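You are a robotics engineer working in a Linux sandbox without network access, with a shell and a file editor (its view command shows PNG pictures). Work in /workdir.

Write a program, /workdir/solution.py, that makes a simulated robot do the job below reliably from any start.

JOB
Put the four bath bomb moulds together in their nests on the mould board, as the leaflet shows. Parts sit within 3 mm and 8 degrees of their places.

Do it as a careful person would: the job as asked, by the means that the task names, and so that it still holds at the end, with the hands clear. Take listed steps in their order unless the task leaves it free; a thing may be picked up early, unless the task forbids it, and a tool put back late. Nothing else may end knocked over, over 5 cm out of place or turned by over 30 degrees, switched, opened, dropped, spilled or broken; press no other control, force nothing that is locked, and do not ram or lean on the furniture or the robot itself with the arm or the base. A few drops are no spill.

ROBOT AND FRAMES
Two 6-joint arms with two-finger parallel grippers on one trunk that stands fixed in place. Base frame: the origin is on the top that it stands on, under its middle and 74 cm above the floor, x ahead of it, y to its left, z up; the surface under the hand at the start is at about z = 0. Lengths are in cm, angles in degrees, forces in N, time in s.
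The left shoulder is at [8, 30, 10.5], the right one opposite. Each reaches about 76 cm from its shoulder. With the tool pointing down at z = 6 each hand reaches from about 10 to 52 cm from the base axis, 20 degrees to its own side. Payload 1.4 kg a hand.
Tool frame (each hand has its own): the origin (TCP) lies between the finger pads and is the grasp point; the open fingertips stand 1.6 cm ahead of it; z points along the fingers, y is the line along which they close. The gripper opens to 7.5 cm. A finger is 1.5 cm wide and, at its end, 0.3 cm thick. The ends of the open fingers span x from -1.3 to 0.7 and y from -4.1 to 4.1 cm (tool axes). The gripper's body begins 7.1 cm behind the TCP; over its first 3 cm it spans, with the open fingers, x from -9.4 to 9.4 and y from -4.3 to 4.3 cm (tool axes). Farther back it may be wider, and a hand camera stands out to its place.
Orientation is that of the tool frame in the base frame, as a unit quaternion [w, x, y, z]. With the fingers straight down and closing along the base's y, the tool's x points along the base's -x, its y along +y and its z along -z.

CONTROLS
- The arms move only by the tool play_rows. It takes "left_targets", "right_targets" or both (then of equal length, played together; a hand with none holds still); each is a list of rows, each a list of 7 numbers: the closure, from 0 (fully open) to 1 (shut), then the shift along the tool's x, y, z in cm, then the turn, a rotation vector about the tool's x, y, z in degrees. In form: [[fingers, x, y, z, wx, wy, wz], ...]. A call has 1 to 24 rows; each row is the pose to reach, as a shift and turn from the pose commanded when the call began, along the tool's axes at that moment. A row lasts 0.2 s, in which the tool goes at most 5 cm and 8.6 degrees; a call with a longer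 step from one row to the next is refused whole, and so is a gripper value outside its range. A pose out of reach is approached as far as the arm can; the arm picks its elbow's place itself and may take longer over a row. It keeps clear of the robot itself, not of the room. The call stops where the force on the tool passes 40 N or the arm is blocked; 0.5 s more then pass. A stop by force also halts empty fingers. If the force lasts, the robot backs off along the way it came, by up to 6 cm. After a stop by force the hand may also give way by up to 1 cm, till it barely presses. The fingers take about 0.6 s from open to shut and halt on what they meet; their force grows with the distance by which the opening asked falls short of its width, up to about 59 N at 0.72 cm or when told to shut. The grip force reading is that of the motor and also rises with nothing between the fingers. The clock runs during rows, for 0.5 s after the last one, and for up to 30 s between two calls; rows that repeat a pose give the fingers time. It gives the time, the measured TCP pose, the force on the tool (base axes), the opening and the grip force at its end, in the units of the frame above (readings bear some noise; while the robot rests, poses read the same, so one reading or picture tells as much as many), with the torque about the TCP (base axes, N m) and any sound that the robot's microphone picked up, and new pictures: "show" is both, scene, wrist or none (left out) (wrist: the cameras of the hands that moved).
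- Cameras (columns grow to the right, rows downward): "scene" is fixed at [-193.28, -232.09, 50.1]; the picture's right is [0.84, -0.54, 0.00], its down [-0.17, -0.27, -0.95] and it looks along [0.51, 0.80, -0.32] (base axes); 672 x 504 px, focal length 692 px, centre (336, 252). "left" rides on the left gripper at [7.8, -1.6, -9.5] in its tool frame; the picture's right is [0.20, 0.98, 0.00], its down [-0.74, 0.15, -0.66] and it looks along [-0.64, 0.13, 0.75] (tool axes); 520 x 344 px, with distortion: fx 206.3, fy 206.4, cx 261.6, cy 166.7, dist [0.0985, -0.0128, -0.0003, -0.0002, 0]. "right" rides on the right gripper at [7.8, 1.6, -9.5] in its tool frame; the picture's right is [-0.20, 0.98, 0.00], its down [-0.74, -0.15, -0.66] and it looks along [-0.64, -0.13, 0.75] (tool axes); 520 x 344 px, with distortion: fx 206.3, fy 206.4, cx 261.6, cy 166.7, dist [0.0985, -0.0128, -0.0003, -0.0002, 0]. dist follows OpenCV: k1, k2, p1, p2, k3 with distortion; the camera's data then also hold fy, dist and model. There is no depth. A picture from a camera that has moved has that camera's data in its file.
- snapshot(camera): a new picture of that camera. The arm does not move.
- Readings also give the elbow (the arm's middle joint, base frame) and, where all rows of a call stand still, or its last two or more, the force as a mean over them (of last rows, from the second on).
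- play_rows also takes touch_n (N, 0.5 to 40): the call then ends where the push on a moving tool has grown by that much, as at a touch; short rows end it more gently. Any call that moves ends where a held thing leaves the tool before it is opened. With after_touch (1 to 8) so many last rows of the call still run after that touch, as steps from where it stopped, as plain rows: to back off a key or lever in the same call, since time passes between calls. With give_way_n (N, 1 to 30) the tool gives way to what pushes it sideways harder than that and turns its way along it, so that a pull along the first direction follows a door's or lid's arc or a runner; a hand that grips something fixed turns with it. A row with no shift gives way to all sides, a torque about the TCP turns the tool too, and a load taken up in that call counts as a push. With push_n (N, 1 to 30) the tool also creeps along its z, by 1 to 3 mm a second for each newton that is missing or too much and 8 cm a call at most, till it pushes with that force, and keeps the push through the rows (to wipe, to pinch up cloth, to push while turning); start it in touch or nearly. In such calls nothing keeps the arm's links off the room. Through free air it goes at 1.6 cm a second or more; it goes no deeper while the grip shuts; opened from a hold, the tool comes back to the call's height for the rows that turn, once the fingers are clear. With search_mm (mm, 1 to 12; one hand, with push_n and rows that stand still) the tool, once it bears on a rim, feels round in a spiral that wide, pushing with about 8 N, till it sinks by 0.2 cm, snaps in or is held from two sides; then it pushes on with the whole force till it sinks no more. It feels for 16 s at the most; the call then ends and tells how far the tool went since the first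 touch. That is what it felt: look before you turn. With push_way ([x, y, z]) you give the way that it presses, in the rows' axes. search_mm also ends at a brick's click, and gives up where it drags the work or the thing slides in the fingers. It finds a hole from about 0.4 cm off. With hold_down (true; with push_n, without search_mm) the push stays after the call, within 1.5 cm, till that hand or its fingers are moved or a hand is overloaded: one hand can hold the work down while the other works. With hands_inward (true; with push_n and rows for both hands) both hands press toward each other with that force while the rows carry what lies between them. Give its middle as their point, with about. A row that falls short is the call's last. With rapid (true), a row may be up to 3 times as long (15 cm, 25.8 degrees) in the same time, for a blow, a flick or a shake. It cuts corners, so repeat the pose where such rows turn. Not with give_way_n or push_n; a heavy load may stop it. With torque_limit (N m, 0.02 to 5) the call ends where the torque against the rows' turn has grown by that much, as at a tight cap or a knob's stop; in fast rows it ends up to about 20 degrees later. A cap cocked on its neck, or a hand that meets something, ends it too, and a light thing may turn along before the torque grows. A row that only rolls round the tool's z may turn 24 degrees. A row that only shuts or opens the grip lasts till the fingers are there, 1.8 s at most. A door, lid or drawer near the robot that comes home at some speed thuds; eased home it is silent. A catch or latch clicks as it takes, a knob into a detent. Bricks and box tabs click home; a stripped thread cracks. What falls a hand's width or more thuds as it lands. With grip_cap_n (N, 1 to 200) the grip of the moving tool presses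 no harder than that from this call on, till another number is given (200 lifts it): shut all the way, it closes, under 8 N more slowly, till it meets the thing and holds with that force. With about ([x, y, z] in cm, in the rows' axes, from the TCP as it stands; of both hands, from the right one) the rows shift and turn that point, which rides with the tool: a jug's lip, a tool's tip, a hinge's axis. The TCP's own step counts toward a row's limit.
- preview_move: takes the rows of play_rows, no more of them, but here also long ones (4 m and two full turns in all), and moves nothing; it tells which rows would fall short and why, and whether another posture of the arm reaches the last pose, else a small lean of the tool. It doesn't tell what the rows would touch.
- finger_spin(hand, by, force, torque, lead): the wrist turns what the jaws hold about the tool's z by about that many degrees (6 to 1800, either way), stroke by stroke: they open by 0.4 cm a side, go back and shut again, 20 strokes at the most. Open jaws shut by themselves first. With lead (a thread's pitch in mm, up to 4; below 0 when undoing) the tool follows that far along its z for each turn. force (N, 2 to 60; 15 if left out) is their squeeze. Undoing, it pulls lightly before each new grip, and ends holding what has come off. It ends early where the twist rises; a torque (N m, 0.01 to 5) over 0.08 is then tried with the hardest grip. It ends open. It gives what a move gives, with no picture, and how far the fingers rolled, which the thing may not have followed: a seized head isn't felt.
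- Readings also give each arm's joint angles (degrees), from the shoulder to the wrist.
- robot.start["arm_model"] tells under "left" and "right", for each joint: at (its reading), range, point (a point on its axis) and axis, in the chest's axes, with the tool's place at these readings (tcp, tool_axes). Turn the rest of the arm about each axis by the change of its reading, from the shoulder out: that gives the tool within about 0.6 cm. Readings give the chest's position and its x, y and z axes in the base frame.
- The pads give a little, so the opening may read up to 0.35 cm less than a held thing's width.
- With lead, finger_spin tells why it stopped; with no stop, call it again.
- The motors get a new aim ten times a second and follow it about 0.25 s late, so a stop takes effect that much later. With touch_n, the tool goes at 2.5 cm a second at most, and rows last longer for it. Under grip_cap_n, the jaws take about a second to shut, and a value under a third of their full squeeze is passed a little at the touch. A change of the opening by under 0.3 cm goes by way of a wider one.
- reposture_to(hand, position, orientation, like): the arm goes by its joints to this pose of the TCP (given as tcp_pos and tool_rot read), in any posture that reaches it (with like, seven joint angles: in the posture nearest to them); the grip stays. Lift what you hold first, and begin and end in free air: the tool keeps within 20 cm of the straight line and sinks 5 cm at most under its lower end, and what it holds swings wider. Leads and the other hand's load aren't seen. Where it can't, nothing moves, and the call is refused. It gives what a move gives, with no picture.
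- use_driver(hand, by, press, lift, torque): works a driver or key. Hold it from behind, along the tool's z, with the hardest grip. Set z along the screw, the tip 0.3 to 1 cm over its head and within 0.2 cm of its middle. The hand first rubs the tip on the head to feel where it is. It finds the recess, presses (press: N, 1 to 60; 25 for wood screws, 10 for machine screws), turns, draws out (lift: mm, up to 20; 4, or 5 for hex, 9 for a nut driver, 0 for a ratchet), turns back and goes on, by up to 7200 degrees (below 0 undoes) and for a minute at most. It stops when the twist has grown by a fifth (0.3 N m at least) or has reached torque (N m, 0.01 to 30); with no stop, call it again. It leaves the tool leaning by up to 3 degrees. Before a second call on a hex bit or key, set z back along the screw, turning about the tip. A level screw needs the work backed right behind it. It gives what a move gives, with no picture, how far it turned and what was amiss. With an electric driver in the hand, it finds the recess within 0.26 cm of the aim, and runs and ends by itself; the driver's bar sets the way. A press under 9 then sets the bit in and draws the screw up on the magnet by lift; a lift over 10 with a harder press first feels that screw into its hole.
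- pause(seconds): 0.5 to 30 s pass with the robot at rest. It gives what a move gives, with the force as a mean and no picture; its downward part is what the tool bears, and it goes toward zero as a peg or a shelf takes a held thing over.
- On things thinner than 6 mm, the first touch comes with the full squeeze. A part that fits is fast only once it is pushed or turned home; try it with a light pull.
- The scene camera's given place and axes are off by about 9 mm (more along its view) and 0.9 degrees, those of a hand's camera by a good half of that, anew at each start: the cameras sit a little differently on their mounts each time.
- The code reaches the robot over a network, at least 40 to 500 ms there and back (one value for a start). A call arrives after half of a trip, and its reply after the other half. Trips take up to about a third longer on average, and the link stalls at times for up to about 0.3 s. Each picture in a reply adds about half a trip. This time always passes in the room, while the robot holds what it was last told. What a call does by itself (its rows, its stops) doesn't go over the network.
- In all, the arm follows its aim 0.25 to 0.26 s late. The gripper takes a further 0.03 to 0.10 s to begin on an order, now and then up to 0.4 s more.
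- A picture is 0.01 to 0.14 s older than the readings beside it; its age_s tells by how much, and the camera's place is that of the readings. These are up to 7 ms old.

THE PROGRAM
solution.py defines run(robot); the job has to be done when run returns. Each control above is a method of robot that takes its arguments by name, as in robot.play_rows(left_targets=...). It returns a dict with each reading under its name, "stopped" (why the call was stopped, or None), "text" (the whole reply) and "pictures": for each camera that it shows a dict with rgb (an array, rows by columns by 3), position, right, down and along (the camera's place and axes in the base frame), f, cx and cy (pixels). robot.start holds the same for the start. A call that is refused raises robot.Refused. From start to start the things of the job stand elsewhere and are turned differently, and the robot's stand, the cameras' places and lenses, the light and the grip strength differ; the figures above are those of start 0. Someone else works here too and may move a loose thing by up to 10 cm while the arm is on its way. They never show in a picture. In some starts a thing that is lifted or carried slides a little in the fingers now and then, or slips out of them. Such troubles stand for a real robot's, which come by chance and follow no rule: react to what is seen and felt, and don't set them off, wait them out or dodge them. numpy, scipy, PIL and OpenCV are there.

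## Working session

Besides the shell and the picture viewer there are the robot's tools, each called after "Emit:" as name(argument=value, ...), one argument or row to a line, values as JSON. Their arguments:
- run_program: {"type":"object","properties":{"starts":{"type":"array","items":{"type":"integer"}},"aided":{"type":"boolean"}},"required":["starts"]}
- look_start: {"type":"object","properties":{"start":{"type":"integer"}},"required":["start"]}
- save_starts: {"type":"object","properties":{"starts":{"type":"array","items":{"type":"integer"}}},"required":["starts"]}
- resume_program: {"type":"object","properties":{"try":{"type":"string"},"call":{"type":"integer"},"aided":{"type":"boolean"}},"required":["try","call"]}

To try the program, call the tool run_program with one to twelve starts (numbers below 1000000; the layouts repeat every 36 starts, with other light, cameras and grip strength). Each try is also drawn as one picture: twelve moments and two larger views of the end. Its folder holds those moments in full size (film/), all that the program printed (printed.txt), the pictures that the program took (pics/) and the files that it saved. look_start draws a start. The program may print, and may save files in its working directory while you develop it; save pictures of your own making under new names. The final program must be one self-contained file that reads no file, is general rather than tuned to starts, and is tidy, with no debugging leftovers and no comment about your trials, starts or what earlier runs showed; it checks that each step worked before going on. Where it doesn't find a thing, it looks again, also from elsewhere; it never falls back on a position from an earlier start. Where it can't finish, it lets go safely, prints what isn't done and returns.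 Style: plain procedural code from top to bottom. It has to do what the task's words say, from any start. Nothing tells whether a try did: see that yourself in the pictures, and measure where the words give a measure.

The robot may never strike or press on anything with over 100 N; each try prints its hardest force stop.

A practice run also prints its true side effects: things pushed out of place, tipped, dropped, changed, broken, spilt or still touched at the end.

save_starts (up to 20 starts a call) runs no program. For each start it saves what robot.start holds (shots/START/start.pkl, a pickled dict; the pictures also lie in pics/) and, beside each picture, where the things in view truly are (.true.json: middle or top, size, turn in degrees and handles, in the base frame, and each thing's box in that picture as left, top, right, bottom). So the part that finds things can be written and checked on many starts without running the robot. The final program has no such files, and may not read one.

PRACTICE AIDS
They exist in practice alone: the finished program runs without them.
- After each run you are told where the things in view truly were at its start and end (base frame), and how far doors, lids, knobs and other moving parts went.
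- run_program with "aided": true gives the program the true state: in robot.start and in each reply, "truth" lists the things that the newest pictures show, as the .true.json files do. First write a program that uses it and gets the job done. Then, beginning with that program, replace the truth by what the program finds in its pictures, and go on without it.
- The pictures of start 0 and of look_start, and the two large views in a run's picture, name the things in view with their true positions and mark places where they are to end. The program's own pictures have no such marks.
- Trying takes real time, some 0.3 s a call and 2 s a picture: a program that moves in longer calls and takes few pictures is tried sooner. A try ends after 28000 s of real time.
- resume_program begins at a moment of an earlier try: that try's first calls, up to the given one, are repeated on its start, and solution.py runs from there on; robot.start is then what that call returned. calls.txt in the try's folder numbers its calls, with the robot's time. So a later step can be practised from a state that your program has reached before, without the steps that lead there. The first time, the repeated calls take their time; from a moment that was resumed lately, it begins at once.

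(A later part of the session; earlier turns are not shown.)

Emit:
run_program(
  starts=[187,193,196,219,222,225,229,241,248,204,205,206],
  aided=true,
)

```text
start 187: the program ran to its end; ended at 680 s after 369 calls; force stops 0; side effects: none; picture: runs/041_start187/film.png
truly, at the start (base frame, cm): mould board middle [32.9, 1.9, 0.9], turned -93.0 degrees; heart mould sleeve middle [11.2, -12.2, 2.2], turned -143.0 degrees; heart mould plunger middle [37.9, -15.6, 3.1], turned -140.0 degrees; star mould base middle [30.7, -16.9, 1.1], turned 170.0 degrees; star mould sleeve middle [26.0, 39.2, 2.2], turned 4.0 degrees; round mould cup middle [38.0, 31.3, 2.6], turned -90.0 degrees; round mould plunger middle [13.1, 0.7, 2.7], turned -175.0 degrees; hexagon mould cup middle [21.8, -39.6, 2.2], turned -113.0 degrees; red air hose middle [24.1, 55.0, 1.1]; blue air hose middle [27.6, 55.5, 1.5]; blue hose plug middle [37.2, 51.5, 4.5], turned -90.0 degrees; red hose plug middle [37.2, 46.0, 4.5], turned -90.0 degrees; plunger pan middle [32.4, -22.5, 0.6], turned -90.0 degrees; yellow hose plug middle [37.2, 68.5, 4.5], turned -90.0 degrees; yellow air hose middle [26.4, 72.5, 1.4]; sleeve pan middle [32.4, 24.5, 0.6], turned -90.0 degrees
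truly, at the end (base frame, cm): mould board middle [32.9, 1.9, 0.9], turned -93.0 degrees; heart mould base middle [37.4, 6.0, 1.9], turned -93.0 degrees; heart mould sleeve middle [37.3, 6.0, 3.4], turned -93.0 degrees; heart mould plunger middle [37.3, 6.0, 5.3], turned -93.0 degrees; star mould sleeve middle [37.1, -2.6, 3.4], turned -93.0 degrees; star mould plunger middle [36.9, -2.7, 5.3], turned 123.0 degrees; round mould cup middle [29.1, 6.5, 3.4], turned -125.0 degrees; round mould plunger middle [29.0, 6.5, 5.3], turned -149.0 degrees; hexagon mould cup middle [28.6, -2.1, 3.4], turned -92.0 degrees; hexagon mould plunger middle [28.6, -2.1, 5.3], turned 88.0 degrees; yellow air hose middle [26.4, 72.5, 1.4]; sleeve pan middle [32.4, 24.5, 0.6], turned -90.0 degrees; plunger pan middle [32.4, -22.5, 0.6], turned -90.0 degrees; bath bomb press middle [47.1, 68.0, 14.4], turned -90.0 degrees
All four moulds are put together.

done 10 calls 369 real 1043 cpu 54

start 193: the program ran to its end; ended at 669 s after 378 calls; force stops 0; side effects: none; picture: runs/041_start193/film.png
truly, at the start (base frame, cm): mould board middle [33.4, 11.0, 0.9], turned -90.0 degrees; heart mould base middle [15.5, 32.3, 0.7], turned -168.0 degrees; heart mould plunger middle [17.9, 3.6, 2.7], turned -84.0 degrees; star mould base middle [37.1, -13.6, 1.1], turned -161.0 degrees; star mould sleeve middle [17.9, 21.6, 2.2], turned 12.0 degrees; star mould plunger middle [39.5, 29.9, 3.1], turned 0.0 degrees; round mould cup middle [50.2, 37.4, 2.2], turned -138.0 degrees; round mould plunger middle [30.1, -12.8, 3.1], turned 78.0 degrees; hexagon mould cup middle [53.2, -15.9, 2.2], turned -17.0 degrees; hexagon mould plunger middle [17.1, 13.1, 2.7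], turned 134.0 degrees; sleeve pan middle [32.4, 34.5, 0.6], turned -90.0 degrees; plunger pan middle [32.4, -12.5, 0.6], turned -90.0 degrees; mould leaflet middle [52.9, 11.0, 13.3], turned -90.0 degrees; blue air hose middle [27.6, 65.5, 1.5]; red air hose middle [24.1, 65.0, 1.1]; blue hose plug middle [37.2, 69.5, 4.5], turned -90.0 degrees
truly, at the end (base frame, cm): mould board middle [33.3, 10.9, 0.9], turned -91.0 degrees; heart mould sleeve middle [37.6, 15.2, 3.4], turned -90.0 degrees; heart mould plunger middle [37.6, 15.2, 5.3], turned -90.0 degrees; star mould sleeve middle [37.6, 6.3, 3.4], turned -163.0 degrees; star mould plunger middle [37.6, 6.6, 5.3], turned -19.0 degrees; round mould cup middle [29.4, 15.2, 3.4], turned -110.0 degrees; round mould plunger middle [29.4, 15.2, 5.3], turned 107.0 degrees; hexagon mould cup middle [29.3, 6.7, 3.4], turned -31.0 degrees; hexagon mould plunger middle [29.3, 6.7, 5.3], turned 89.0 degrees; red air hose middle [24.1, 65.0, 1.1]; blue air hose middle [27.6, 65.5, 1.5]; sleeve pan middle [32.4, 34.5, 0.6], turned -90.0 degrees; blue hose plug middle [37.2, 69.5, 4.5], turned -90.0 degrees; red hose plug middle [37.2, 74.0, 4.5], turned -90.0 degrees; yellow hose plug middle [37.2, 78.5, 4.5], turned -90.0 degrees; yellow air hose middle [26.4, 82.5, 1.4]
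All four moulds are put together.
[146] MOVED star mould sleeve [17.9, 21.6, 2.2] 12.0 -> [16.3, 28.6, 2.2] 14.0 0
done 10 calls 378 real 1086 cpu 59

start 196: the program ran to its end; ended at 623 s after 312 calls; force stops 0; side effects: none; picture: runs/041_start196/film.png
truly, at the start (base frame, cm): mould board middle [28.1, -30.0, 0.9], turned -86.0 degrees; heart mould sleeve middle [26.5, -45.6, 2.6], turned 135.0 degrees; heart mould plunger middle [41.3, -67.9, 2.7], turned -48.0 degrees; star mould base middle [14.1, -47.6, 0.7], turned -30.0 degrees; star mould sleeve middle [24.6, 11.0, 2.2], turned 158.0 degrees; star mould plunger middle [18.5, -11.5, 2.7], turned 165.0 degrees; round mould cup middle [48.9, 4.9, 2.2], turned 165.0 degrees; round mould plunger middle [50.9, -55.7, 2.7], turned -95.0 degrees; hexagon mould cup middle [36.7, -55.3, 2.6], turned 21.0 degrees; blue hose plug middle [37.2, 29.5, 4.5], turned -90.0 degrees; red hose plug middle [37.2, 34.0, 4.5], turned -90.0 degrees; blue air hose middle [27.6, 25.5, 1.5]; blue hose plug middle [37.2, 21.5, 4.5], turned -90.0 degrees; red air hose middle [24.1, 25.0, 1.1]; red hose plug middle [37.2, 16.0, 4.5], turned -90.0 degrees; yellow air hose middle [26.4, 42.5, 1.4]
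truly, at the end (base frame, cm): mould board middle [28.1, -30.0, 0.9], turned -86.0 degrees; heart mould sleeve middle [32.0, -25.4, 3.4], turned -87.0 degrees; heart mould plunger middle [32.0, -25.4, 5.3], turned -87.0 degrees; star mould sleeve middle [32.6, -34.1, 3.4], turned 130.0 degrees; round mould cup middle [23.8, -26.0, 3.4], turned 110.0 degrees; round mould plunger middle [23.9, -26.0, 5.3], turned -121.0 degrees; hexagon mould cup middle [24.5, -34.5, 3.4], turned 94.0 degrees; plunger pan middle [32.4, -52.5, 0.6], turned -90.0 degrees; red air hose middle [24.1, 25.0, 1.1]; bath bomb press middle [47.1, 38.0, 14.4], turned -90.0 degrees; mould leaflet middle [53.4, -28.2, 13.3], turned -90.0 degrees
All four moulds are put together.

done 10 calls 312 real 982 cpu 48

start 219: the program ran to its end; ended at 680 s after 386 calls; force stops 0; side effects: none; picture: runs/041_start219/film.png
truly, at the start (base frame, cm): mould board middle [28.3, 5.1, 0.9], turned -90.0 degrees; heart mould base middle [12.3, 47.2, 0.7], turned 111.0 degrees; heart mould sleeve middle [14.0, -23.8, 2.2], turned 69.0 degrees; heart mould plunger middle [33.3, -20.2, 3.1], turned -73.0 degrees; star mould base middle [12.1, -10.4, 0.7], turned -86.0 degrees; star mould sleeve middle [25.3, 23.9, 2.6], turned 133.0 degrees; star mould plunger middle [13.4, 20.1, 2.7], turned -30.0 degrees; round mould cup middle [45.4, 36.1, 2.2], turned -148.0 degrees; round mould plunger middle [22.8, -14.5, 3.1], turned 81.0 degrees; hexagon mould plunger middle [14.0, 5.1, 2.7], turned 105.0 degrees; sleeve pan middle [27.4, 29.5, 0.6], turned -90.0 degrees; mould leaflet middle [47.9, 6.0, 13.3], turned -90.0 degrees; plunger pan middle [27.4, -17.5, 0.6], turned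 -90.0 degrees; red hose plug middle [32.2, 51.0, 4.5], turned -90.0 degrees; blue hose plug middle [32.2, 56.5, 4.5], turned -90.0 degrees; blue air hose middle [22.6, 60.5, 1.5]
truly, at the end (base frame, cm): mould board middle [28.3, 5.1, 0.9], turned -90.0 degrees; heart mould base middle [32.5, 9.3, 1.9], turned -90.0 degrees; heart mould sleeve middle [32.4, 9.3, 3.4], turned -90.0 degrees; heart mould plunger middle [32.4, 9.4, 5.3], turned -90.0 degrees; star mould sleeve middle [32.5, 0.7, 3.4], turned 126.0 degrees; star mould plunger middle [32.7, 0.8, 5.3], turned -90.0 degrees; hexagon mould cup middle [24.3, 0.8, 3.4], turned -30.0 degrees; hexagon mould plunger middle [24.3, 0.9, 5.3], turned 90.0 degrees; red hose plug middle [32.2, 51.0, 4.5], turned -90.0 degrees; red air hose middle [19.1, 60.0, 1.1]; blue air hose middle [22.6, 60.5, 1.5]; blue hose plug middle [32.2, 56.5, 4.5], turned -90.0 degrees; blue hose plug middle [32.2, 64.5, 4.5], turned -90.0 degrees; sleeve pan middle [27.4, 29.5, 0.6], turned -90.0 degrees; red hose plug middle [32.2, 69.0, 4.5], turned -90.0 degrees; yellow hose plug middle [32.2, 73.5, 4.5], turned -90.0 degrees
All four moulds are put together.

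done 10 calls 386 real 1063 cpu 55

start 222: the program ran to its end; ended at 676 s after 379 calls; force stops 0; side effects: none; picture: runs/041_start222/film.png
truly, at the start (base frame, cm): mould board middle [33.4, 1.0, 0.9], turned -90.0 degrees; heart mould base middle [16.7, 33.8, 0.7], turned -111.0 degrees; heart mould sleeve middle [9.8, -14.1, 2.2], turned -60.0 degrees; heart mould plunger middle [16.6, -4.0, 2.7], turned -8.0 degrees; star mould base middle [37.9, -29.4, 1.1], turned 126.0 degrees; star mould sleeve middle [10.2, 16.9, 2.2], turned 162.0 degrees; star mould plunger middle [38.1, 17.6, 3.1], turned -110.0 degrees; round mould cup middle [27.2, 18.2, 2.6], turned 7.0 degrees; round mould plunger middle [54.0, -26.2, 2.7], turned 92.0 degrees; hexagon mould cup middle [20.8, -39.4, 2.2], turned 7.0 degrees; hexagon mould plunger middle [18.7, 8.2, 2.7], turned -3.0 degrees; sleeve pan middle [32.4, 24.5, 0.6], turned -90.0 degrees; plunger pan middle [32.4, -22.5, 0.6], turned -90.0 degrees; red hose plug middle [37.2, 46.0, 4.5], turned -90.0 degrees; blue hose plug middle [37.2, 51.5, 4.5], turned -90.0 degrees; blue air hose middle [27.6, 55.5, 1.5]
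truly, at the end (base frame, cm): mould board middle [33.4, 1.0, 0.9], turned -90.0 degrees; heart mould base middle [37.6, 5.3, 1.9], turned -89.0 degrees; heart mould sleeve middle [37.6, 5.3, 3.4], turned -89.0 degrees; star mould sleeve middle [37.8, -3.4, 3.4], turned -162.0 degrees; star mould plunger middle [37.9, -3.5, 5.3], turned -162.0 degrees; round mould cup middle [29.4, 5.2, 3.4], turned -21.0 degrees; hexagon mould cup middle [29.5, -3.3, 3.4], turned 91.0 degrees; hexagon mould plunger middle [29.4, -3.3, 5.3], turned -29.0 degrees; red air hose middle [24.1, 55.0, 1.1]; yellow air hose middle [26.4, 72.5, 1.4]; sleeve pan middle [32.4, 24.5, 0.6], turned -90.0 degrees; bath bomb press middle [47.1, 68.0, 14.4], turned -90.0 degrees; plunger pan middle [32.4, -22.5, 0.6], turned -90.0 degrees
All four moulds are put together.

done 10 calls 379 real 1082 cpu 55

start 225: the program ran to its end; ended at 671 s after 357 calls; force stops 0; side effects: none; picture: runs/041_start225/film.png
truly, at the start (base frame, cm): mould board middle [33.4, 1.0, 0.9], turned -90.0 degrees; heart mould base middle [15.0, 31.8, 0.7], turned -109.0 degrees; heart mould sleeve middle [26.7, -29.4, 2.6], turned -50.0 degrees; heart mould plunger middle [12.3, -11.5, 2.7], turned 15.0 degrees; star mould base middle [35.2, -22.9, 1.1], turned -33.0 degrees; star mould sleeve middle [51.7, 29.8, 2.2], turned 8.0 degrees; star mould plunger middle [31.6, 40.0, 2.7], turned -145.0 degrees; round mould cup middle [26.0, 32.2, 2.6], turned 10.0 degrees; round mould plunger middle [16.0, -3.3, 2.7], turned 117.0 degrees; hexagon mould cup middle [31.7, -41.4, 2.2], turned -5.0 degrees; hexagon mould plunger middle [35.7, 28.2, 3.1], turned 56.0 degrees; sleeve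 pan middle [32.4, 24.5, 0.6], turned -90.0 degrees; plunger pan middle [32.4, -22.5, 0.6], turned -90.0 degrees; red hose plug middle [37.2, 46.0, 4.5], turned -90.0 degrees; blue hose plug middle [37.2, 51.5, 4.5], turned -90.0 degrees; blue air hose middle [27.6, 55.5, 1.5]
truly, at the end (base frame, cm): mould board middle [33.4, 1.0, 0.9], turned -90.0 degrees; heart mould base middle [37.6, 5.3, 1.9], turned -90.0 degrees; heart mould sleeve middle [37.5, 5.3, 3.4], turned -90.0 degrees; heart mould plunger middle [37.5, 5.3, 5.3], turned -90.0 degrees; star mould sleeve middle [37.7, -3.1, 3.4], turned -18.0 degrees; star mould plunger middle [37.6, -3.3, 5.3], turned 126.0 degrees; round mould cup middle [29.4, 5.3, 3.4], turned -78.0 degrees; hexagon mould cup middle [29.4, -3.3, 3.4], turned 30.0 degrees; hexagon mould plunger middle [29.4, -3.4, 5.3], turned 30.0 degrees; red air hose middle [24.1, 55.0, 1.1]; blue air hose middle [27.6, 55.5, 1.5]; red hose plug middle [37.2, 46.0, 4.5], turned -90.0 degrees; blue hose plug middle [37.2, 51.5, 4.5], turned -90.0 degrees; blue hose plug middle [37.2, 59.5, 4.5], turned -90.0 degrees; red hose plug middle [37.2, 64.0, 4.5], turned -90.0 degrees; yellow hose plug middle [37.2, 68.5, 4.5], turned -90.0 degrees
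All four moulds are put together.

done 10 calls 357 real 1057 cpu 54

start 229: the program ran to its end; ended at 681 s after 390 calls; force stops 0; side effects: none; picture: runs/041_start229/film.png
truly, at the start (base frame, cm): mould board middle [33.4, 11.0, 0.9], turned -90.0 degrees; heart mould base middle [15.5, 32.3, 0.7], turned -168.0 degrees; heart mould sleeve middle [14.9, -16.7, 2.2], turned -83.0 degrees; heart mould plunger middle [17.9, 3.6, 2.7], turned -84.0 degrees; star mould base middle [37.1, -13.6, 1.1], turned -161.0 degrees; star mould sleeve middle [17.9, 21.6, 2.2], turned 12.0 degrees; star mould plunger middle [39.5, 29.9, 3.1], turned 0.0 degrees; round mould cup middle [50.2, 37.4, 2.2], turned -138.0 degrees; round mould plunger middle [30.1, -12.8, 3.1], turned 78.0 degrees; hexagon mould cup middle [53.2, -15.9, 2.2], turned -17.0 degrees; hexagon mould plunger middle [17.1, 13.1, 2.7], turned 134.0 degrees; sleeve pan middle [32.4, 34.5, 0.6], turned -90.0 degrees; plunger pan middle [32.4, -12.5, 0.6], turned -90.0 degrees; mould leaflet middle [52.9, 11.0, 13.3], turned -90.0 degrees; blue hose plug middle [37.2, 61.5, 4.5], turned -90.0 degrees; blue air hose middle [27.6, 65.5, 1.5]
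truly, at the end (base frame, cm): mould board middle [33.4, 11.0, 0.9], turned -90.0 degrees; heart mould sleeve middle [37.6, 15.4, 3.4], turned -91.0 degrees; heart mould plunger middle [37.7, 15.4, 5.3], turned -90.0 degrees; star mould sleeve middle [37.6, 6.8, 3.4], turned -18.0 degrees; star mould plunger middle [37.6, 6.9, 5.3], turned -18.0 degrees; round mould cup middle [29.4, 15.3, 3.4], turned 160.0 degrees; round mould plunger middle [29.4, 15.3, 5.3], turned 106.0 degrees; hexagon mould cup middle [29.4, 6.8, 3.4], turned -90.0 degrees; hexagon mould plunger middle [29.4, 6.7, 5.3], turned 150.0 degrees; red air hose middle [24.1, 65.0, 1.1]; blue air hose middle [27.6, 65.5, 1.5]; blue hose plug middle [37.2, 61.5, 4.5], turned -90.0 degrees; sleeve pan middle [32.4, 34.5, 0.6], turned -90.0 degrees; blue hose plug middle [37.2, 69.5, 4.5], turned -90.0 degrees; red hose plug middle [37.2, 74.0, 4.5], turned -90.0 degrees; yellow hose plug middle [37.2, 78.5, 4.5], turned -90.0 degrees
hexagon cup: lost sight of the hexagon cup
All four moulds are put together.
[208] MOVED hexagon mould cup [53.2, -15.9, 2.2] -17.0 -> [50.8, -16.4, 2.2] -22.0 0
done 10 calls 390 real 1087 cpu 59

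start 241: the program ran to its end; ended at 632 s after 350 calls; force stops 0; side effects: none; picture: runs/041_start241/film.png
truly, at the start (base frame, cm): mould board middle [33.4, 11.0, 0.9], turned -90.0 degrees; heart mould base middle [14.9, 13.8, 0.7], turned 128.0 degrees; heart mould sleeve middle [27.7, -10.7, 2.6], turned -79.0 degrees; heart mould plunger middle [50.4, -24.4, 2.7], turned -83.0 degrees; star mould base middle [15.8, -0.2, 0.7], turned -40.0 degrees; star mould sleeve middle [14.7, 32.5, 2.2], turned -87.0 degrees; star mould plunger middle [38.1, 27.6, 3.1], turned -110.0 degrees; round mould cup middle [53.3, 38.4, 2.2], turned -107.0 degrees; round mould plunger middle [18.9, -8.6, 2.7], turned -123.0 degrees; hexagon mould cup middle [17.9, -30.1, 2.2], turned -93.0 degrees; hexagon mould plunger middle [18.8, 45.2, 2.7], turned -87.0 degrees; sleeve pan middle [32.4, 34.5, 0.6], turned -90.0 degrees; plunger pan middle [31.7, -13.2, 0.6], turned -90.0 degrees; mould leaflet middle [52.9, 11.0, 13.3], turned -90.0 degrees; blue hose plug middle [37.2, 61.5, 4.5], turned -90.0 degrees; blue air hose middle [27.6, 65.5, 1.5]
truly, at the end (base frame, cm): mould board middle [33.4, 11.0, 0.9], turned -90.0 degrees; heart mould base middle [37.5, 15.3, 1.9], turned -91.0 degrees; heart mould sleeve middle [37.5, 15.3, 3.4], turned -90.0 degrees; heart mould plunger middle [37.5, 15.3, 5.3], turned -90.0 degrees; star mould sleeve middle [37.6, 6.5, 3.4], turned 126.0 degrees; star mould plunger middle [37.8, 6.5, 5.3], turned -162.0 degrees; round mould cup middle [29.4, 15.3, 3.4], turned -165.0 degrees; round mould plunger middle [29.4, 15.3, 5.3], turned -91.0 degrees; hexagon mould cup middle [29.5, 6.7, 3.4], turned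 -29.0 degrees; hexagon mould plunger middle [29.5, 6.7, 5.3], turned 150.0 degrees; red air hose middle [24.1, 65.0, 1.1]; blue air hose middle [27.6, 65.5, 1.5]; sleeve pan middle [32.4, 34.5, 0.6], turned -90.0 degrees; blue hose plug middle [37.2, 61.5, 4.5], turned -90.0 degrees; blue hose plug middle [37.2, 69.5, 4.5], turned -90.0 degrees; red hose plug middle [37.2, 74.0, 4.5], turned -90.0 degrees
All four moulds are put together.

done 10 calls 350 real 1020 cpu 55

start 248: the program ran to its end; ended at 869 s after 407 calls; force stops 0; side effects: none; picture: runs/041_start248/film.png
truly, at the start (base frame, cm): mould board middle [33.4, 11.0, 0.9], turned -90.0 degrees; heart mould base middle [35.7, 27.2, 1.1], turned -59.0 degrees; heart mould sleeve middle [48.7, -16.8, 2.2], turned 79.0 degrees; heart mould plunger middle [37.7, -9.5, 3.1], turned -140.0 degrees; star mould base middle [13.3, -12.5, 0.7], turned 2.0 degrees; star mould sleeve middle [28.1, 33.3, 2.6], turned -7.0 degrees; star mould plunger middle [16.1, 13.1, 2.7], turned 71.0 degrees; round mould cup middle [15.6, 29.2, 2.2], turned -111.0 degrees; round mould plunger middle [16.8, 3.7, 2.7], turned 151.0 degrees; hexagon mould cup middle [27.0, -17.6, 2.6], turned -10.0 degrees; hexagon mould plunger middle [24.9, 51.4, 2.7], turned 66.0 degrees; sleeve pan middle [32.4, 34.5, 0.6], turned -90.0 degrees; plunger pan middle [32.1, -16.3, 0.6], turned -90.0 degrees; mould leaflet middle [52.9, 11.0, 13.3], turned -90.0 degrees; red hose plug middle [37.2, 56.0, 4.5], turned -90.0 degrees; blue hose plug middle [37.2, 61.5, 4.5], turned -90.0 degrees
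truly, at the end (base frame, cm): mould board middle [33.4, 11.0, 0.9], turned -90.0 degrees; heart mould sleeve middle [37.6, 15.2, 3.4], turned -90.0 degrees; heart mould plunger middle [37.6, 15.2, 5.3], turned -91.0 degrees; star mould sleeve middle [37.9, 6.7, 3.4], turned -90.0 degrees; star mould plunger middle [37.7, 6.8, 5.3], turned 54.0 degrees; round mould cup middle [29.4, 15.3, 3.4], turned -46.0 degrees; round mould plunger middle [29.4, 15.3, 5.3], turned -177.0 degrees; hexagon mould cup middle [29.4, 6.7, 3.4], turned -29.0 degrees; hexagon mould plunger middle [29.4, 6.7, 5.3], turned -29.0 degrees; red hose plug middle [37.2, 56.0, 4.5], turned -90.0 degrees; red air hose middle [24.1, 65.0, 1.1]; sleeve pan middle [32.4, 34.5, 0.6], turned -90.0 degrees; blue air hose middle [27.6, 65.5, 1.5]; blue hose plug middle [37.2, 61.5, 4.5], turned -90.0 degrees; yellow air hose middle [26.4, 82.5, 1.4]; plunger pan middle [32.1, -16.3, 0.6], turned -90.0 degrees
heart base: lost sight of the heart base
All four moulds are put together.
[84] MOVED heart mould base [35.7, 27.2, 1.1] -59.0 -> [37.6, 33.1, 1.1] -68.0 0
done 10 calls 407 real 1299 cpu 60

start 204: the program ran to its end; ended at 600 s after 322 calls; force stops 0; side effects: none; picture: runs/041_start204/film.png
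truly, at the start (base frame, cm): mould board middle [33.4, -19.0, 0.9], turned -90.0 degrees; heart mould sleeve middle [11.5, -51.0, 2.2], turned 125.0 degrees; heart mould plunger middle [27.3, -34.3, 3.1], turned 155.0 degrees; star mould base middle [32.8, -48.2, 1.1], turned -15.0 degrees; star mould sleeve middle [27.6, 21.0, 2.2], turned -58.0 degrees; round mould cup middle [25.5, 6.5, 2.6], turned -84.0 degrees; round mould plunger middle [53.0, -47.9, 2.7], turned -124.0 degrees; hexagon mould cup middle [35.1, -61.5, 2.2], turned -77.0 degrees; hexagon mould plunger middle [18.4, -22.9, 2.7], turned -106.0 degrees; blue hose plug middle [37.2, 31.5, 4.5], turned -90.0 degrees; red hose plug middle [37.2, 26.0, 4.5], turned -90.0 degrees; blue air hose middle [27.6, 35.5, 1.5]; red air hose middle [24.1, 35.0, 1.1]; blue hose plug middle [37.2, 39.5, 4.5], turned -90.0 degrees; mould leaflet middle [52.9, -19.0, 13.3], turned -90.0 degrees; red hose plug middle [37.2, 44.0, 4.5], turned -90.0 degrees
truly, at the end (base frame, cm): mould board middle [33.4, -19.0, 0.9], turned -90.0 degrees; heart mould sleeve middle [37.5, -14.7, 3.4], turned -89.0 degrees; heart mould plunger middle [37.5, -14.7, 5.3], turned -90.0 degrees; star mould sleeve middle [37.7, -23.3, 3.4], turned -90.0 degrees; star mould plunger middle [37.5, -23.4, 5.3], turned 126.0 degrees; round mould cup middle [29.4, -14.7, 3.4], turned -113.0 degrees; round mould plunger middle [29.4, -14.8, 5.3], turned -94.0 degrees; hexagon mould cup middle [29.4, -23.3, 3.4], turned -30.0 degrees; red air hose middle [24.1, 35.0, 1.1]; plunger pan middle [32.4, -42.5, 0.6], turned -90.0 degrees; blue hose plug middle [37.2, 31.5, 4.5], turned -90.0 degrees; bath bomb press middle [47.1, 48.0,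 14.4], turned -90.0 degrees; red hose plug middle [37.2, 26.0, 4.5], turned -90.0 degrees
All four moulds are put together.

done 10 calls 322 real 970 cpu 51

start 205: the program ran to its end; ended at 624 s after 362 calls; force stops 0; side effects: none; picture: runs/041_start205/film.png
truly, at the start (base frame, cm): mould board middle [33.4, 11.0, 0.9], turned -90.0 degrees; heart mould sleeve middle [27.7, -10.7, 2.6], turned -79.0 degrees; heart mould plunger middle [50.4, -24.4, 2.7], turned -83.0 degrees; star mould base middle [15.8, -0.2, 0.7], turned -40.0 degrees; star mould sleeve middle [14.7, 32.5, 2.2], turned -87.0 degrees; star mould plunger middle [38.1, 27.6, 3.1], turned -110.0 degrees; round mould cup middle [53.3, 38.4, 2.2], turned -107.0 degrees; round mould plunger middle [18.9, -8.6, 2.7], turned -123.0 degrees; hexagon mould cup middle [17.9, -30.1, 2.2], turned -93.0 degrees; hexagon mould plunger middle [18.8, 45.2, 2.7], turned -87.0 degrees; sleeve pan middle [32.4, 34.5, 0.6], turned -90.0 degrees; plunger pan middle [31.7, -13.2, 0.6], turned -90.0 degrees; mould leaflet middle [52.9, 11.0, 13.3], turned -90.0 degrees; red hose plug middle [37.2, 56.0, 4.5], turned -90.0 degrees; blue hose plug middle [37.2, 61.5, 4.5], turned -90.0 degrees; blue air hose middle [27.6, 65.5, 1.5]
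truly, at the end (base frame, cm): mould board middle [33.4, 11.0, 0.9], turned -90.0 degrees; heart mould base middle [37.6, 15.4, 1.9], turned -90.0 degrees; heart mould sleeve middle [37.6, 15.4, 3.4], turned -90.0 degrees; heart mould plunger middle [37.6, 15.4, 5.3], turned -90.0 degrees; star mould sleeve middle [37.7, 6.7, 3.4], turned 125.0 degrees; star mould plunger middle [37.8, 6.6, 5.3], turned -163.0 degrees; round mould cup middle [29.5, 15.3, 3.4], turned -164.0 degrees; round mould plunger middle [29.5, 15.3, 5.3], turned -91.0 degrees; hexagon mould cup middle [29.4, 6.7, 3.4], turned -29.0 degrees; hexagon mould plunger middle [29.3, 6.7, 5.3], turned 151.0 degrees; red hose plug middle [37.2, 56.0, 4.5], turned -90.0 degrees; red air hose middle [24.1, 65.0, 1.1]; sleeve pan middle [32.4, 34.5, 0.6], turned -90.0 degrees; blue air hose middle [27.6, 65.5, 1.5]; blue hose plug middle [37.2, 61.5, 4.5], turned -90.0 degrees; blue hose plug middle [37.2, 69.5, 4.5], turned -90.0 degrees
All four moulds are put together.
[108] MOVED star mould plunger [38.1, 27.6, 3.1] -110.0 -> [32.0, 30.6, 3.1] -115.0 0
done 10 calls 362 real 1040 cpu 56

start 206: the program ran to its end; ended at 778 s after 390 calls; force stops 0; side effects: none; picture: runs/041_start206/film.png
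truly, at the start (base frame, cm): mould board middle [32.6, -29.4, 0.9], turned -90.0 degrees; heart mould base middle [47.3, 1.3, 0.7], turned -128.0 degrees; heart mould sleeve middle [12.5, -43.0, 2.2], turned 42.0 degrees; heart mould plunger middle [52.4, -57.2, 2.7], turned 37.0 degrees; star mould base middle [37.5, -60.4, 1.1], turned 174.0 degrees; star mould sleeve middle [28.6, 10.2, 2.2], turned -2.0 degrees; star mould plunger middle [10.9, 1.0, 2.7], turned 9.0 degrees; round mould cup middle [8.6, -14.0, 2.2], turned -135.0 degrees; round mould plunger middle [17.9, -56.2, 2.7], turned -139.0 degrees; hexagon mould cup middle [21.9, -69.2, 2.2], turned -175.0 degrees; hexagon mould plunger middle [34.5, -10.7, 3.1], turned -91.0 degrees; blue hose plug middle [37.2, 29.5, 4.5], turned -90.0 degrees; red hose plug middle [37.2, 34.0, 4.5], turned -90.0 degrees; blue air hose middle [27.6, 25.5, 1.5]; mould leaflet middle [52.9, -29.0, 13.3], turned -90.0 degrees; blue hose plug middle [37.2, 21.5, 4.5], turned -90.0 degrees
truly, at the end (base frame, cm): mould board middle [32.6, -29.4, 0.9], turned -90.0 degrees; heart mould base middle [36.8, -25.1, 1.9], turned -90.0 degrees; star mould base middle [36.9, -34.0, 1.9], turned -162.0 degrees; star mould sleeve middle [37.0, -33.9, 3.4], turned -90.0 degrees; star mould plunger middle [36.9, -33.8, 5.3], turned -18.0 degrees; round mould cup middle [28.6, -25.1, 3.4], turned -134.0 degrees; round mould plunger middle [28.6, -25.1, 5.3], turned -80.0 degrees; hexagon mould cup middle [28.5, -33.7, 3.4], turned 150.0 degrees; hexagon mould plunger middle [28.5, -33.7, 5.3], turned -150.0 degrees; plunger pan middle [32.4, -52.5, 0.6], turned -90.0 degrees; red air hose middle [24.1, 25.0, 1.1]; blue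 air hose middle [27.6, 25.5, 1.5]; bath bomb press middle [47.1, 38.0, 14.4], turned -90.0 degrees; divider pan middle [33.4, -54.0, -11.3], turned -90.0 degrees; blue hose plug middle [37.2, 21.5, 4.5], turned -90.0 degrees; red hose plug middle [37.2, 16.0, 4.5], turned -90.0 degrees
star base: the right arm stopped: stopped in row 7 (right hand): the held thing left the tool; the commanded pose is now the measured one
hexagon cup: the right arm stopped: stopped in row 10 (right hand): the held thing left the tool; the commanded pose is now the measured one
All four moulds are put together.
[62] STOPPED stopped in row 7 (right hand): the held thing left the tool; the commanded pose is now the measured one
[184] STOPPED stopped in row 10 (right hand): the held thing left the tool; the commanded pose is now the measured one
done 10 calls 390 real 1198 cpu 67
```

```bash
cd /workdir; export OMP_NUM_THREADS=1 OPENBLAS_NUM_THREADS=1; ls -d runs/041_*; cat chk.py; python3 chk.py runs/041_*
```

```text
runs/041_start187
runs/041_start193
runs/041_start196
runs/041_start204
runs/041_start205
runs/041_start206
runs/041_start219
runs/041_start222
runs/041_start225
runs/041_start229
runs/041_start241
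runs/041_start248
# chk.py runs/NNN_startS ... : true end offsets and weak spots of an aided run
import sys,pickle,re,numpy as np,core as m
np.set_printoptions(precision=2,suppress=True,linewidth=200)
for F in sys.argv[1:]:
    D=pickle.load(open(F+'/calls.pkl','rb')); T={}; first={}; fmax=(0,0)
    for i,(n,k,r) in enumerate(D['calls']):
        if isinstance(r,str): continue
        for t in r.get('truth') or []: T[t['name']]=t; first.setdefault(t['name'],t)
        for h in m.HANDS:
            if h+'_targets' in k and h+'_contact_force' in r: fmax=max(fmax,(round(float(m.length(np.array(r[h+'_contact_force']))),1),i+1))
    out=[]
    if 'mould board' in T:
        b=T['mould board']; B=m.flat(*b['centre'][:2],0,m.rad(b['yaw']))
        for n in m.ORDER:
            t=T[n.replace(' ',' mould ')]; W=m.flat(*t['centre'][:2],t['foot_top_z'][0],m.rad(t['yaw']))
            if 'star' in n: W=W@m.flat(0,-.08 if 'sleeve' in n else -.15,0)
            R=m.inv(B@m.seat_of(n)[0])@W
            out.append('%s %.2f/%.1f/%.0f%s'%(n[:3]+n.split()[1][0],m.length(R[:2,3]),R[2,3],np.degrees(m.turned_by(n,R)),'' if not t.get('tilt') else ' T%d'%t['tilt']))
    print(F,"Fmax",fmax,"| worst",max(out,key=lambda o:float(o.split()[1].split("/")[0])),[o for o in out if o.split("/")[1] not in ("0.0","-0.0","0.1","-0.1") or abs(int(o.split("/")[2].split()[0]))>3 or " T" in o])
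    for n,t in T.items():
        if (' mould ' not in n) and 'hose' not in n and (m.length(np.subtract(t['centre'],first[n]['centre']))>.15): print('   moved',n,first[n]['centre'],t['centre'])
    L=open(F+'/log.txt').read().split('\n'); q=lambda l:re.sub(r'([ [-])0\.',r'\1.',re.sub(' +',' ',l))[:190]
    for l in L:
        if re.search('PRACTICE|TROUBLE|MOVED|STOPPED|STANCE|RELEASE|NOT SEATED|SEARCH|IN SEAT|NONE|REFUSED|TEXT',l): print('  ',q(l))
        elif 'PLAN' in l and (float(re.search(r'cost (\S+)',l)[1])>3 or 'slack 0 ' not in l): print('  ',q(l))
        elif re.search(r'load |find_parts \[\(',l) and (s:=re.findall(r'\d+/(\d+)',l)) and int(s[-1])<68: print('   LOW',q(l))
    print('   guard',sum('GUARD' in l for l in L),'pushes',sum(l.endswith('push') for l in L))
runs/041_start187 Fmax (4.5, 315) | worst roup 0.13/0.0/0 []
   [45] SEARCH
   [84] PLAN heart base left cost 3.47 slack 0 polar [35.03 12.61 2.58 73.95 -.01 8. ] theta 8 direct True
   [112] NOT SEATED heart base rel [ .03 .09 .34 .9 -.78]
   [112] NOT SEATED heart base rel [ .03 .09 .34 .9 -.78]
   [364] SEARCH
   guard 2 pushes 25
runs/041_start193 Fmax (5.7, 72) | worst stas 0.15/0.0/-0 []
   [46] SEARCH
   [101] PLAN heart base left cost 5.73 slack 0 polar [14.47 9.39 2.24 46.14 -9.99 . ] theta 10 direct False
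   [112] RELEASE 2.0751060662281966 (array([31.03, 35.53, .66]), 12, array([11.32, 26. , 2.63, 68.32, 2.08, -.13]))
   [146] MOVED star mould sleeve [17.9, 21.6, 2.2] 12.0 -> [16.3, 28.6, 2.2] 14.0 0
   LOW [148] find_parts [('stas', array([15.65, 28.62, .08]), 'err [-.67 .1 .08 -.9 ]')] s1 stas 105/97 | s0 stas 105/0
   [216] PLAN hexagon cup right cost 3.36 slack 0 polar [ 16.51 46.99 3.96 -36.58 6.85 12.1 ] theta 14 direct True
   [373] SEARCH
   guard 0 pushes 25
runs/041_start196 Fmax (5.3, 232) | worst hexc 0.14/0.0/-0 ['heab 0.02/0.0/0 T1']
   LOW [71] find_parts [('heab', array([9.79, .53, .28]), 'err [-1.01 -.17 .28 -.12]')] s0 heab 81/72 | s8 heab 81/65
   [308] SEARCH
   guard 0 pushes 24
runs/041_start204 Fmax (6.0, 100) | worst heas 0.13/0.0/1 []
   LOW [130] find_parts [('heas', array([ 11.34, -51.05, -. ]), 'err [-.16 -.05 -. 1.28]')] s6 heas 127/66
   [317] SEARCH
   guard 0 pushes 24
runs/041_start205 Fmax (4.7, 345) | worst rouc 0.14/0.0/-0 []
   [108] MOVED star mould plunger [38.1, 27.6, 3.1] -110.0 -> [32.0, 30.6, 3.1] -115.0 0
   [109] PLAN star sleeve left cost 5.49 slack 0 polar [ 18.07 7.79 4.02 26.63 -19.6 12.68] theta 23 direct True
   LOW [291] find_parts [('stap', array([30.93, 31.48, .27]), 'err [-.94 .82 -.13 .62]')] s1 stap 72/91 | s0 stap 73/0
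   [356] SEARCH
   guard 0 pushes 24
runs/041_start206 Fmax (5.9, 341) | worst stap 0.24/0.0/0 []
   [36] SEARCH
   [62] STOPPED stopped in row 7 (right hand): the held thing left the tool; the commanded pose is now the measured one
   [62] TROUBLE Trouble('the right arm stopped: stopped in row 7 (right hand): the held thing left the tool; the commanded pose is now the measured one') 8 ['assemble', 'advance', 'insert', 'ca
   [68] IN SEAT star base s7 stab 79/78
   [139] RELEASE .4373593218696028 (array([ 28. , -51.97, .1 ]), 0, array([-44.44, 31.56, 3.96, -63.76, 7.32, .22]))
   [184] STOPPED stopped in row 10 (right hand): the held thing left the tool; the commanded pose is now the measured one
   [184] TROUBLE Trouble('the right arm stopped: stopped in row 10 (right hand): the held thing left the tool; the commanded pose is now the measured one') 8 ['assemble', 'advance', 'insert', '
   [186] SEARCH
   [200] STANCE True 4 4 0 91/450 t1 90/460 t178 52/468 t6 ('table', array([ 18.91, -66.46, 2.56]), array([.03, .01, 1. ]), 2) truth {'centre': [17.8, -66.7, 2.2], 'yaw': 117.0, 'tilt': 0}
   [334] PLAN heart plunger right cost 3.94 slack 0 polar [-29.35 53.31 6.01 36.75 28.01 .01] theta 28 direct False
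   [344] RELEASE .23225767699941186 (array([28. , -5.47, .1 ]), 0, array([ 48.67, 32.3 , 6.47, -18.3 , 28.69, -.59]))
   [386] SEARCH
   guard 0 pushes 25
runs/041_start219 Fmax (7.6, 171) | worst heas 0.17/0.0/0 []
   [46] SEARCH
   [153] PLAN heart sleeve right cost 6.46 slack 0 polar [ 42.54 9.39 3.84 -24.04 .05 -11.95] theta 12 direct False
   [165] RELEASE .6623629181337437 (array([ 23.5 , -24.21, .1 ]), 0, array([18.63, 17.88, 4.3 , 81.36, .43, -2.49]))
   [382] SEARCH
   guard 0 pushes 26
runs/041_start222 Fmax (5.5, 279) | worst roup 0.17/0.0/0 []
   [49] SEARCH
   [93] PLAN heart base left cost 5.93 slack 0 polar [ 23.4 10.31 2.3 47.1 -20.01 -.02] theta 20 direct True
   [374] SEARCH
   guard 0 pushes 24
runs/041_start225 Fmax (6.3, 155) | worst stas 0.14/0.0/0 []
   [46] SEARCH
   [85] PLAN heart base left cost 9.51 slack 0 polar [ 8.79 8.27 2.63 39.04 -9.99 . ] theta 10 direct True
   [352] SEARCH
   guard 0 pushes 24
runs/041_start229 Fmax (5.8, 203) | worst stap 0.16/0.0/0 []
   [78] PLAN heart base left cost 5.65 slack 0 polar [11.16 9.5 2.62 45.26 -9.99 -. ] theta 10 direct False
   [89] RELEASE 2.1866140335517645 (array([28.03, 35.26, .66]), 12, array([12.23, 23.07, 2.74, 66.85, 1.44, -.17]))
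   [208] MOVED hexagon mould cup [53.2, -15.9, 2.2] -17.0 -> [50.8, -16.4, 2.2] -22.0 0
   [215] TROUBLE Lost('hexagon cup') 3 ['assemble', 'advance', 'pick']
   [216] SEARCH
   [385] SEARCH
   guard 0 pushes 25
runs/041_start241 Fmax (5.5, 325) | worst stas 0.15/0.0/0 []
   [106] PLAN star sleeve left cost 5.70 slack 0 polar [ 16.7 7.79 4.12 27.73 -19.59 12.69] theta 23 direct True
   [345] SEARCH
   guard 0 pushes 24
runs/041_start248 Fmax (7.5, 273) | worst stas 0.12/0.0/0 []
   [84] MOVED heart mould base [35.7, 27.2, 1.1] -59.0 -> [37.6, 33.1, 1.1] -68.0 0
   [85] obs NONE err [-2.77 -5.16 .03 10.26] s0 heab 76/5
   [85] TROUBLE Lost('heart base') 3 ['assemble', 'advance', 'pick']
   [86] SEARCH
   [156] PLAN heart sleeve right cost 3.33 slack 0 polar [ 17.8 44.23 3.83 -67.82 6.97 .01] theta 7 direct False
   [166] RELEASE .31390949180483707 (array([14.5 , -4.36, .1 ]), 0, array([70.48, 27.02, 3.78, 8.44, 6.19, .67]))
   [245] PLAN round cup left cost 3.85 slack 0 polar [ -1.49 8.6 3.97 31.47 -20.04 -.06] theta 20 direct True
   [402] SEARCH
   guard 0 pushes 29
```

```bash
cd /workdir; export OMP_NUM_THREADS=1 OPENBLAS_NUM_THREADS=1; cmp core.py tmp/core_v31.py && cp core.py solution.py && python3 -c "import solution; print('ok')"; grep -n "open(\|pickle\|truth\|import " solution.py; wc -l solution.py
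```

```text
ok
8:import re
9:from contextlib import suppress
10:from itertools import product
11:from types import SimpleNamespace as Record
13:import cv2
14:import numpy as np
15:from numpy import radians as rad
16:from scipy.spatial import ConvexHull
17:from scipy.spatial.transform import Rotation
2360 solution.py
```

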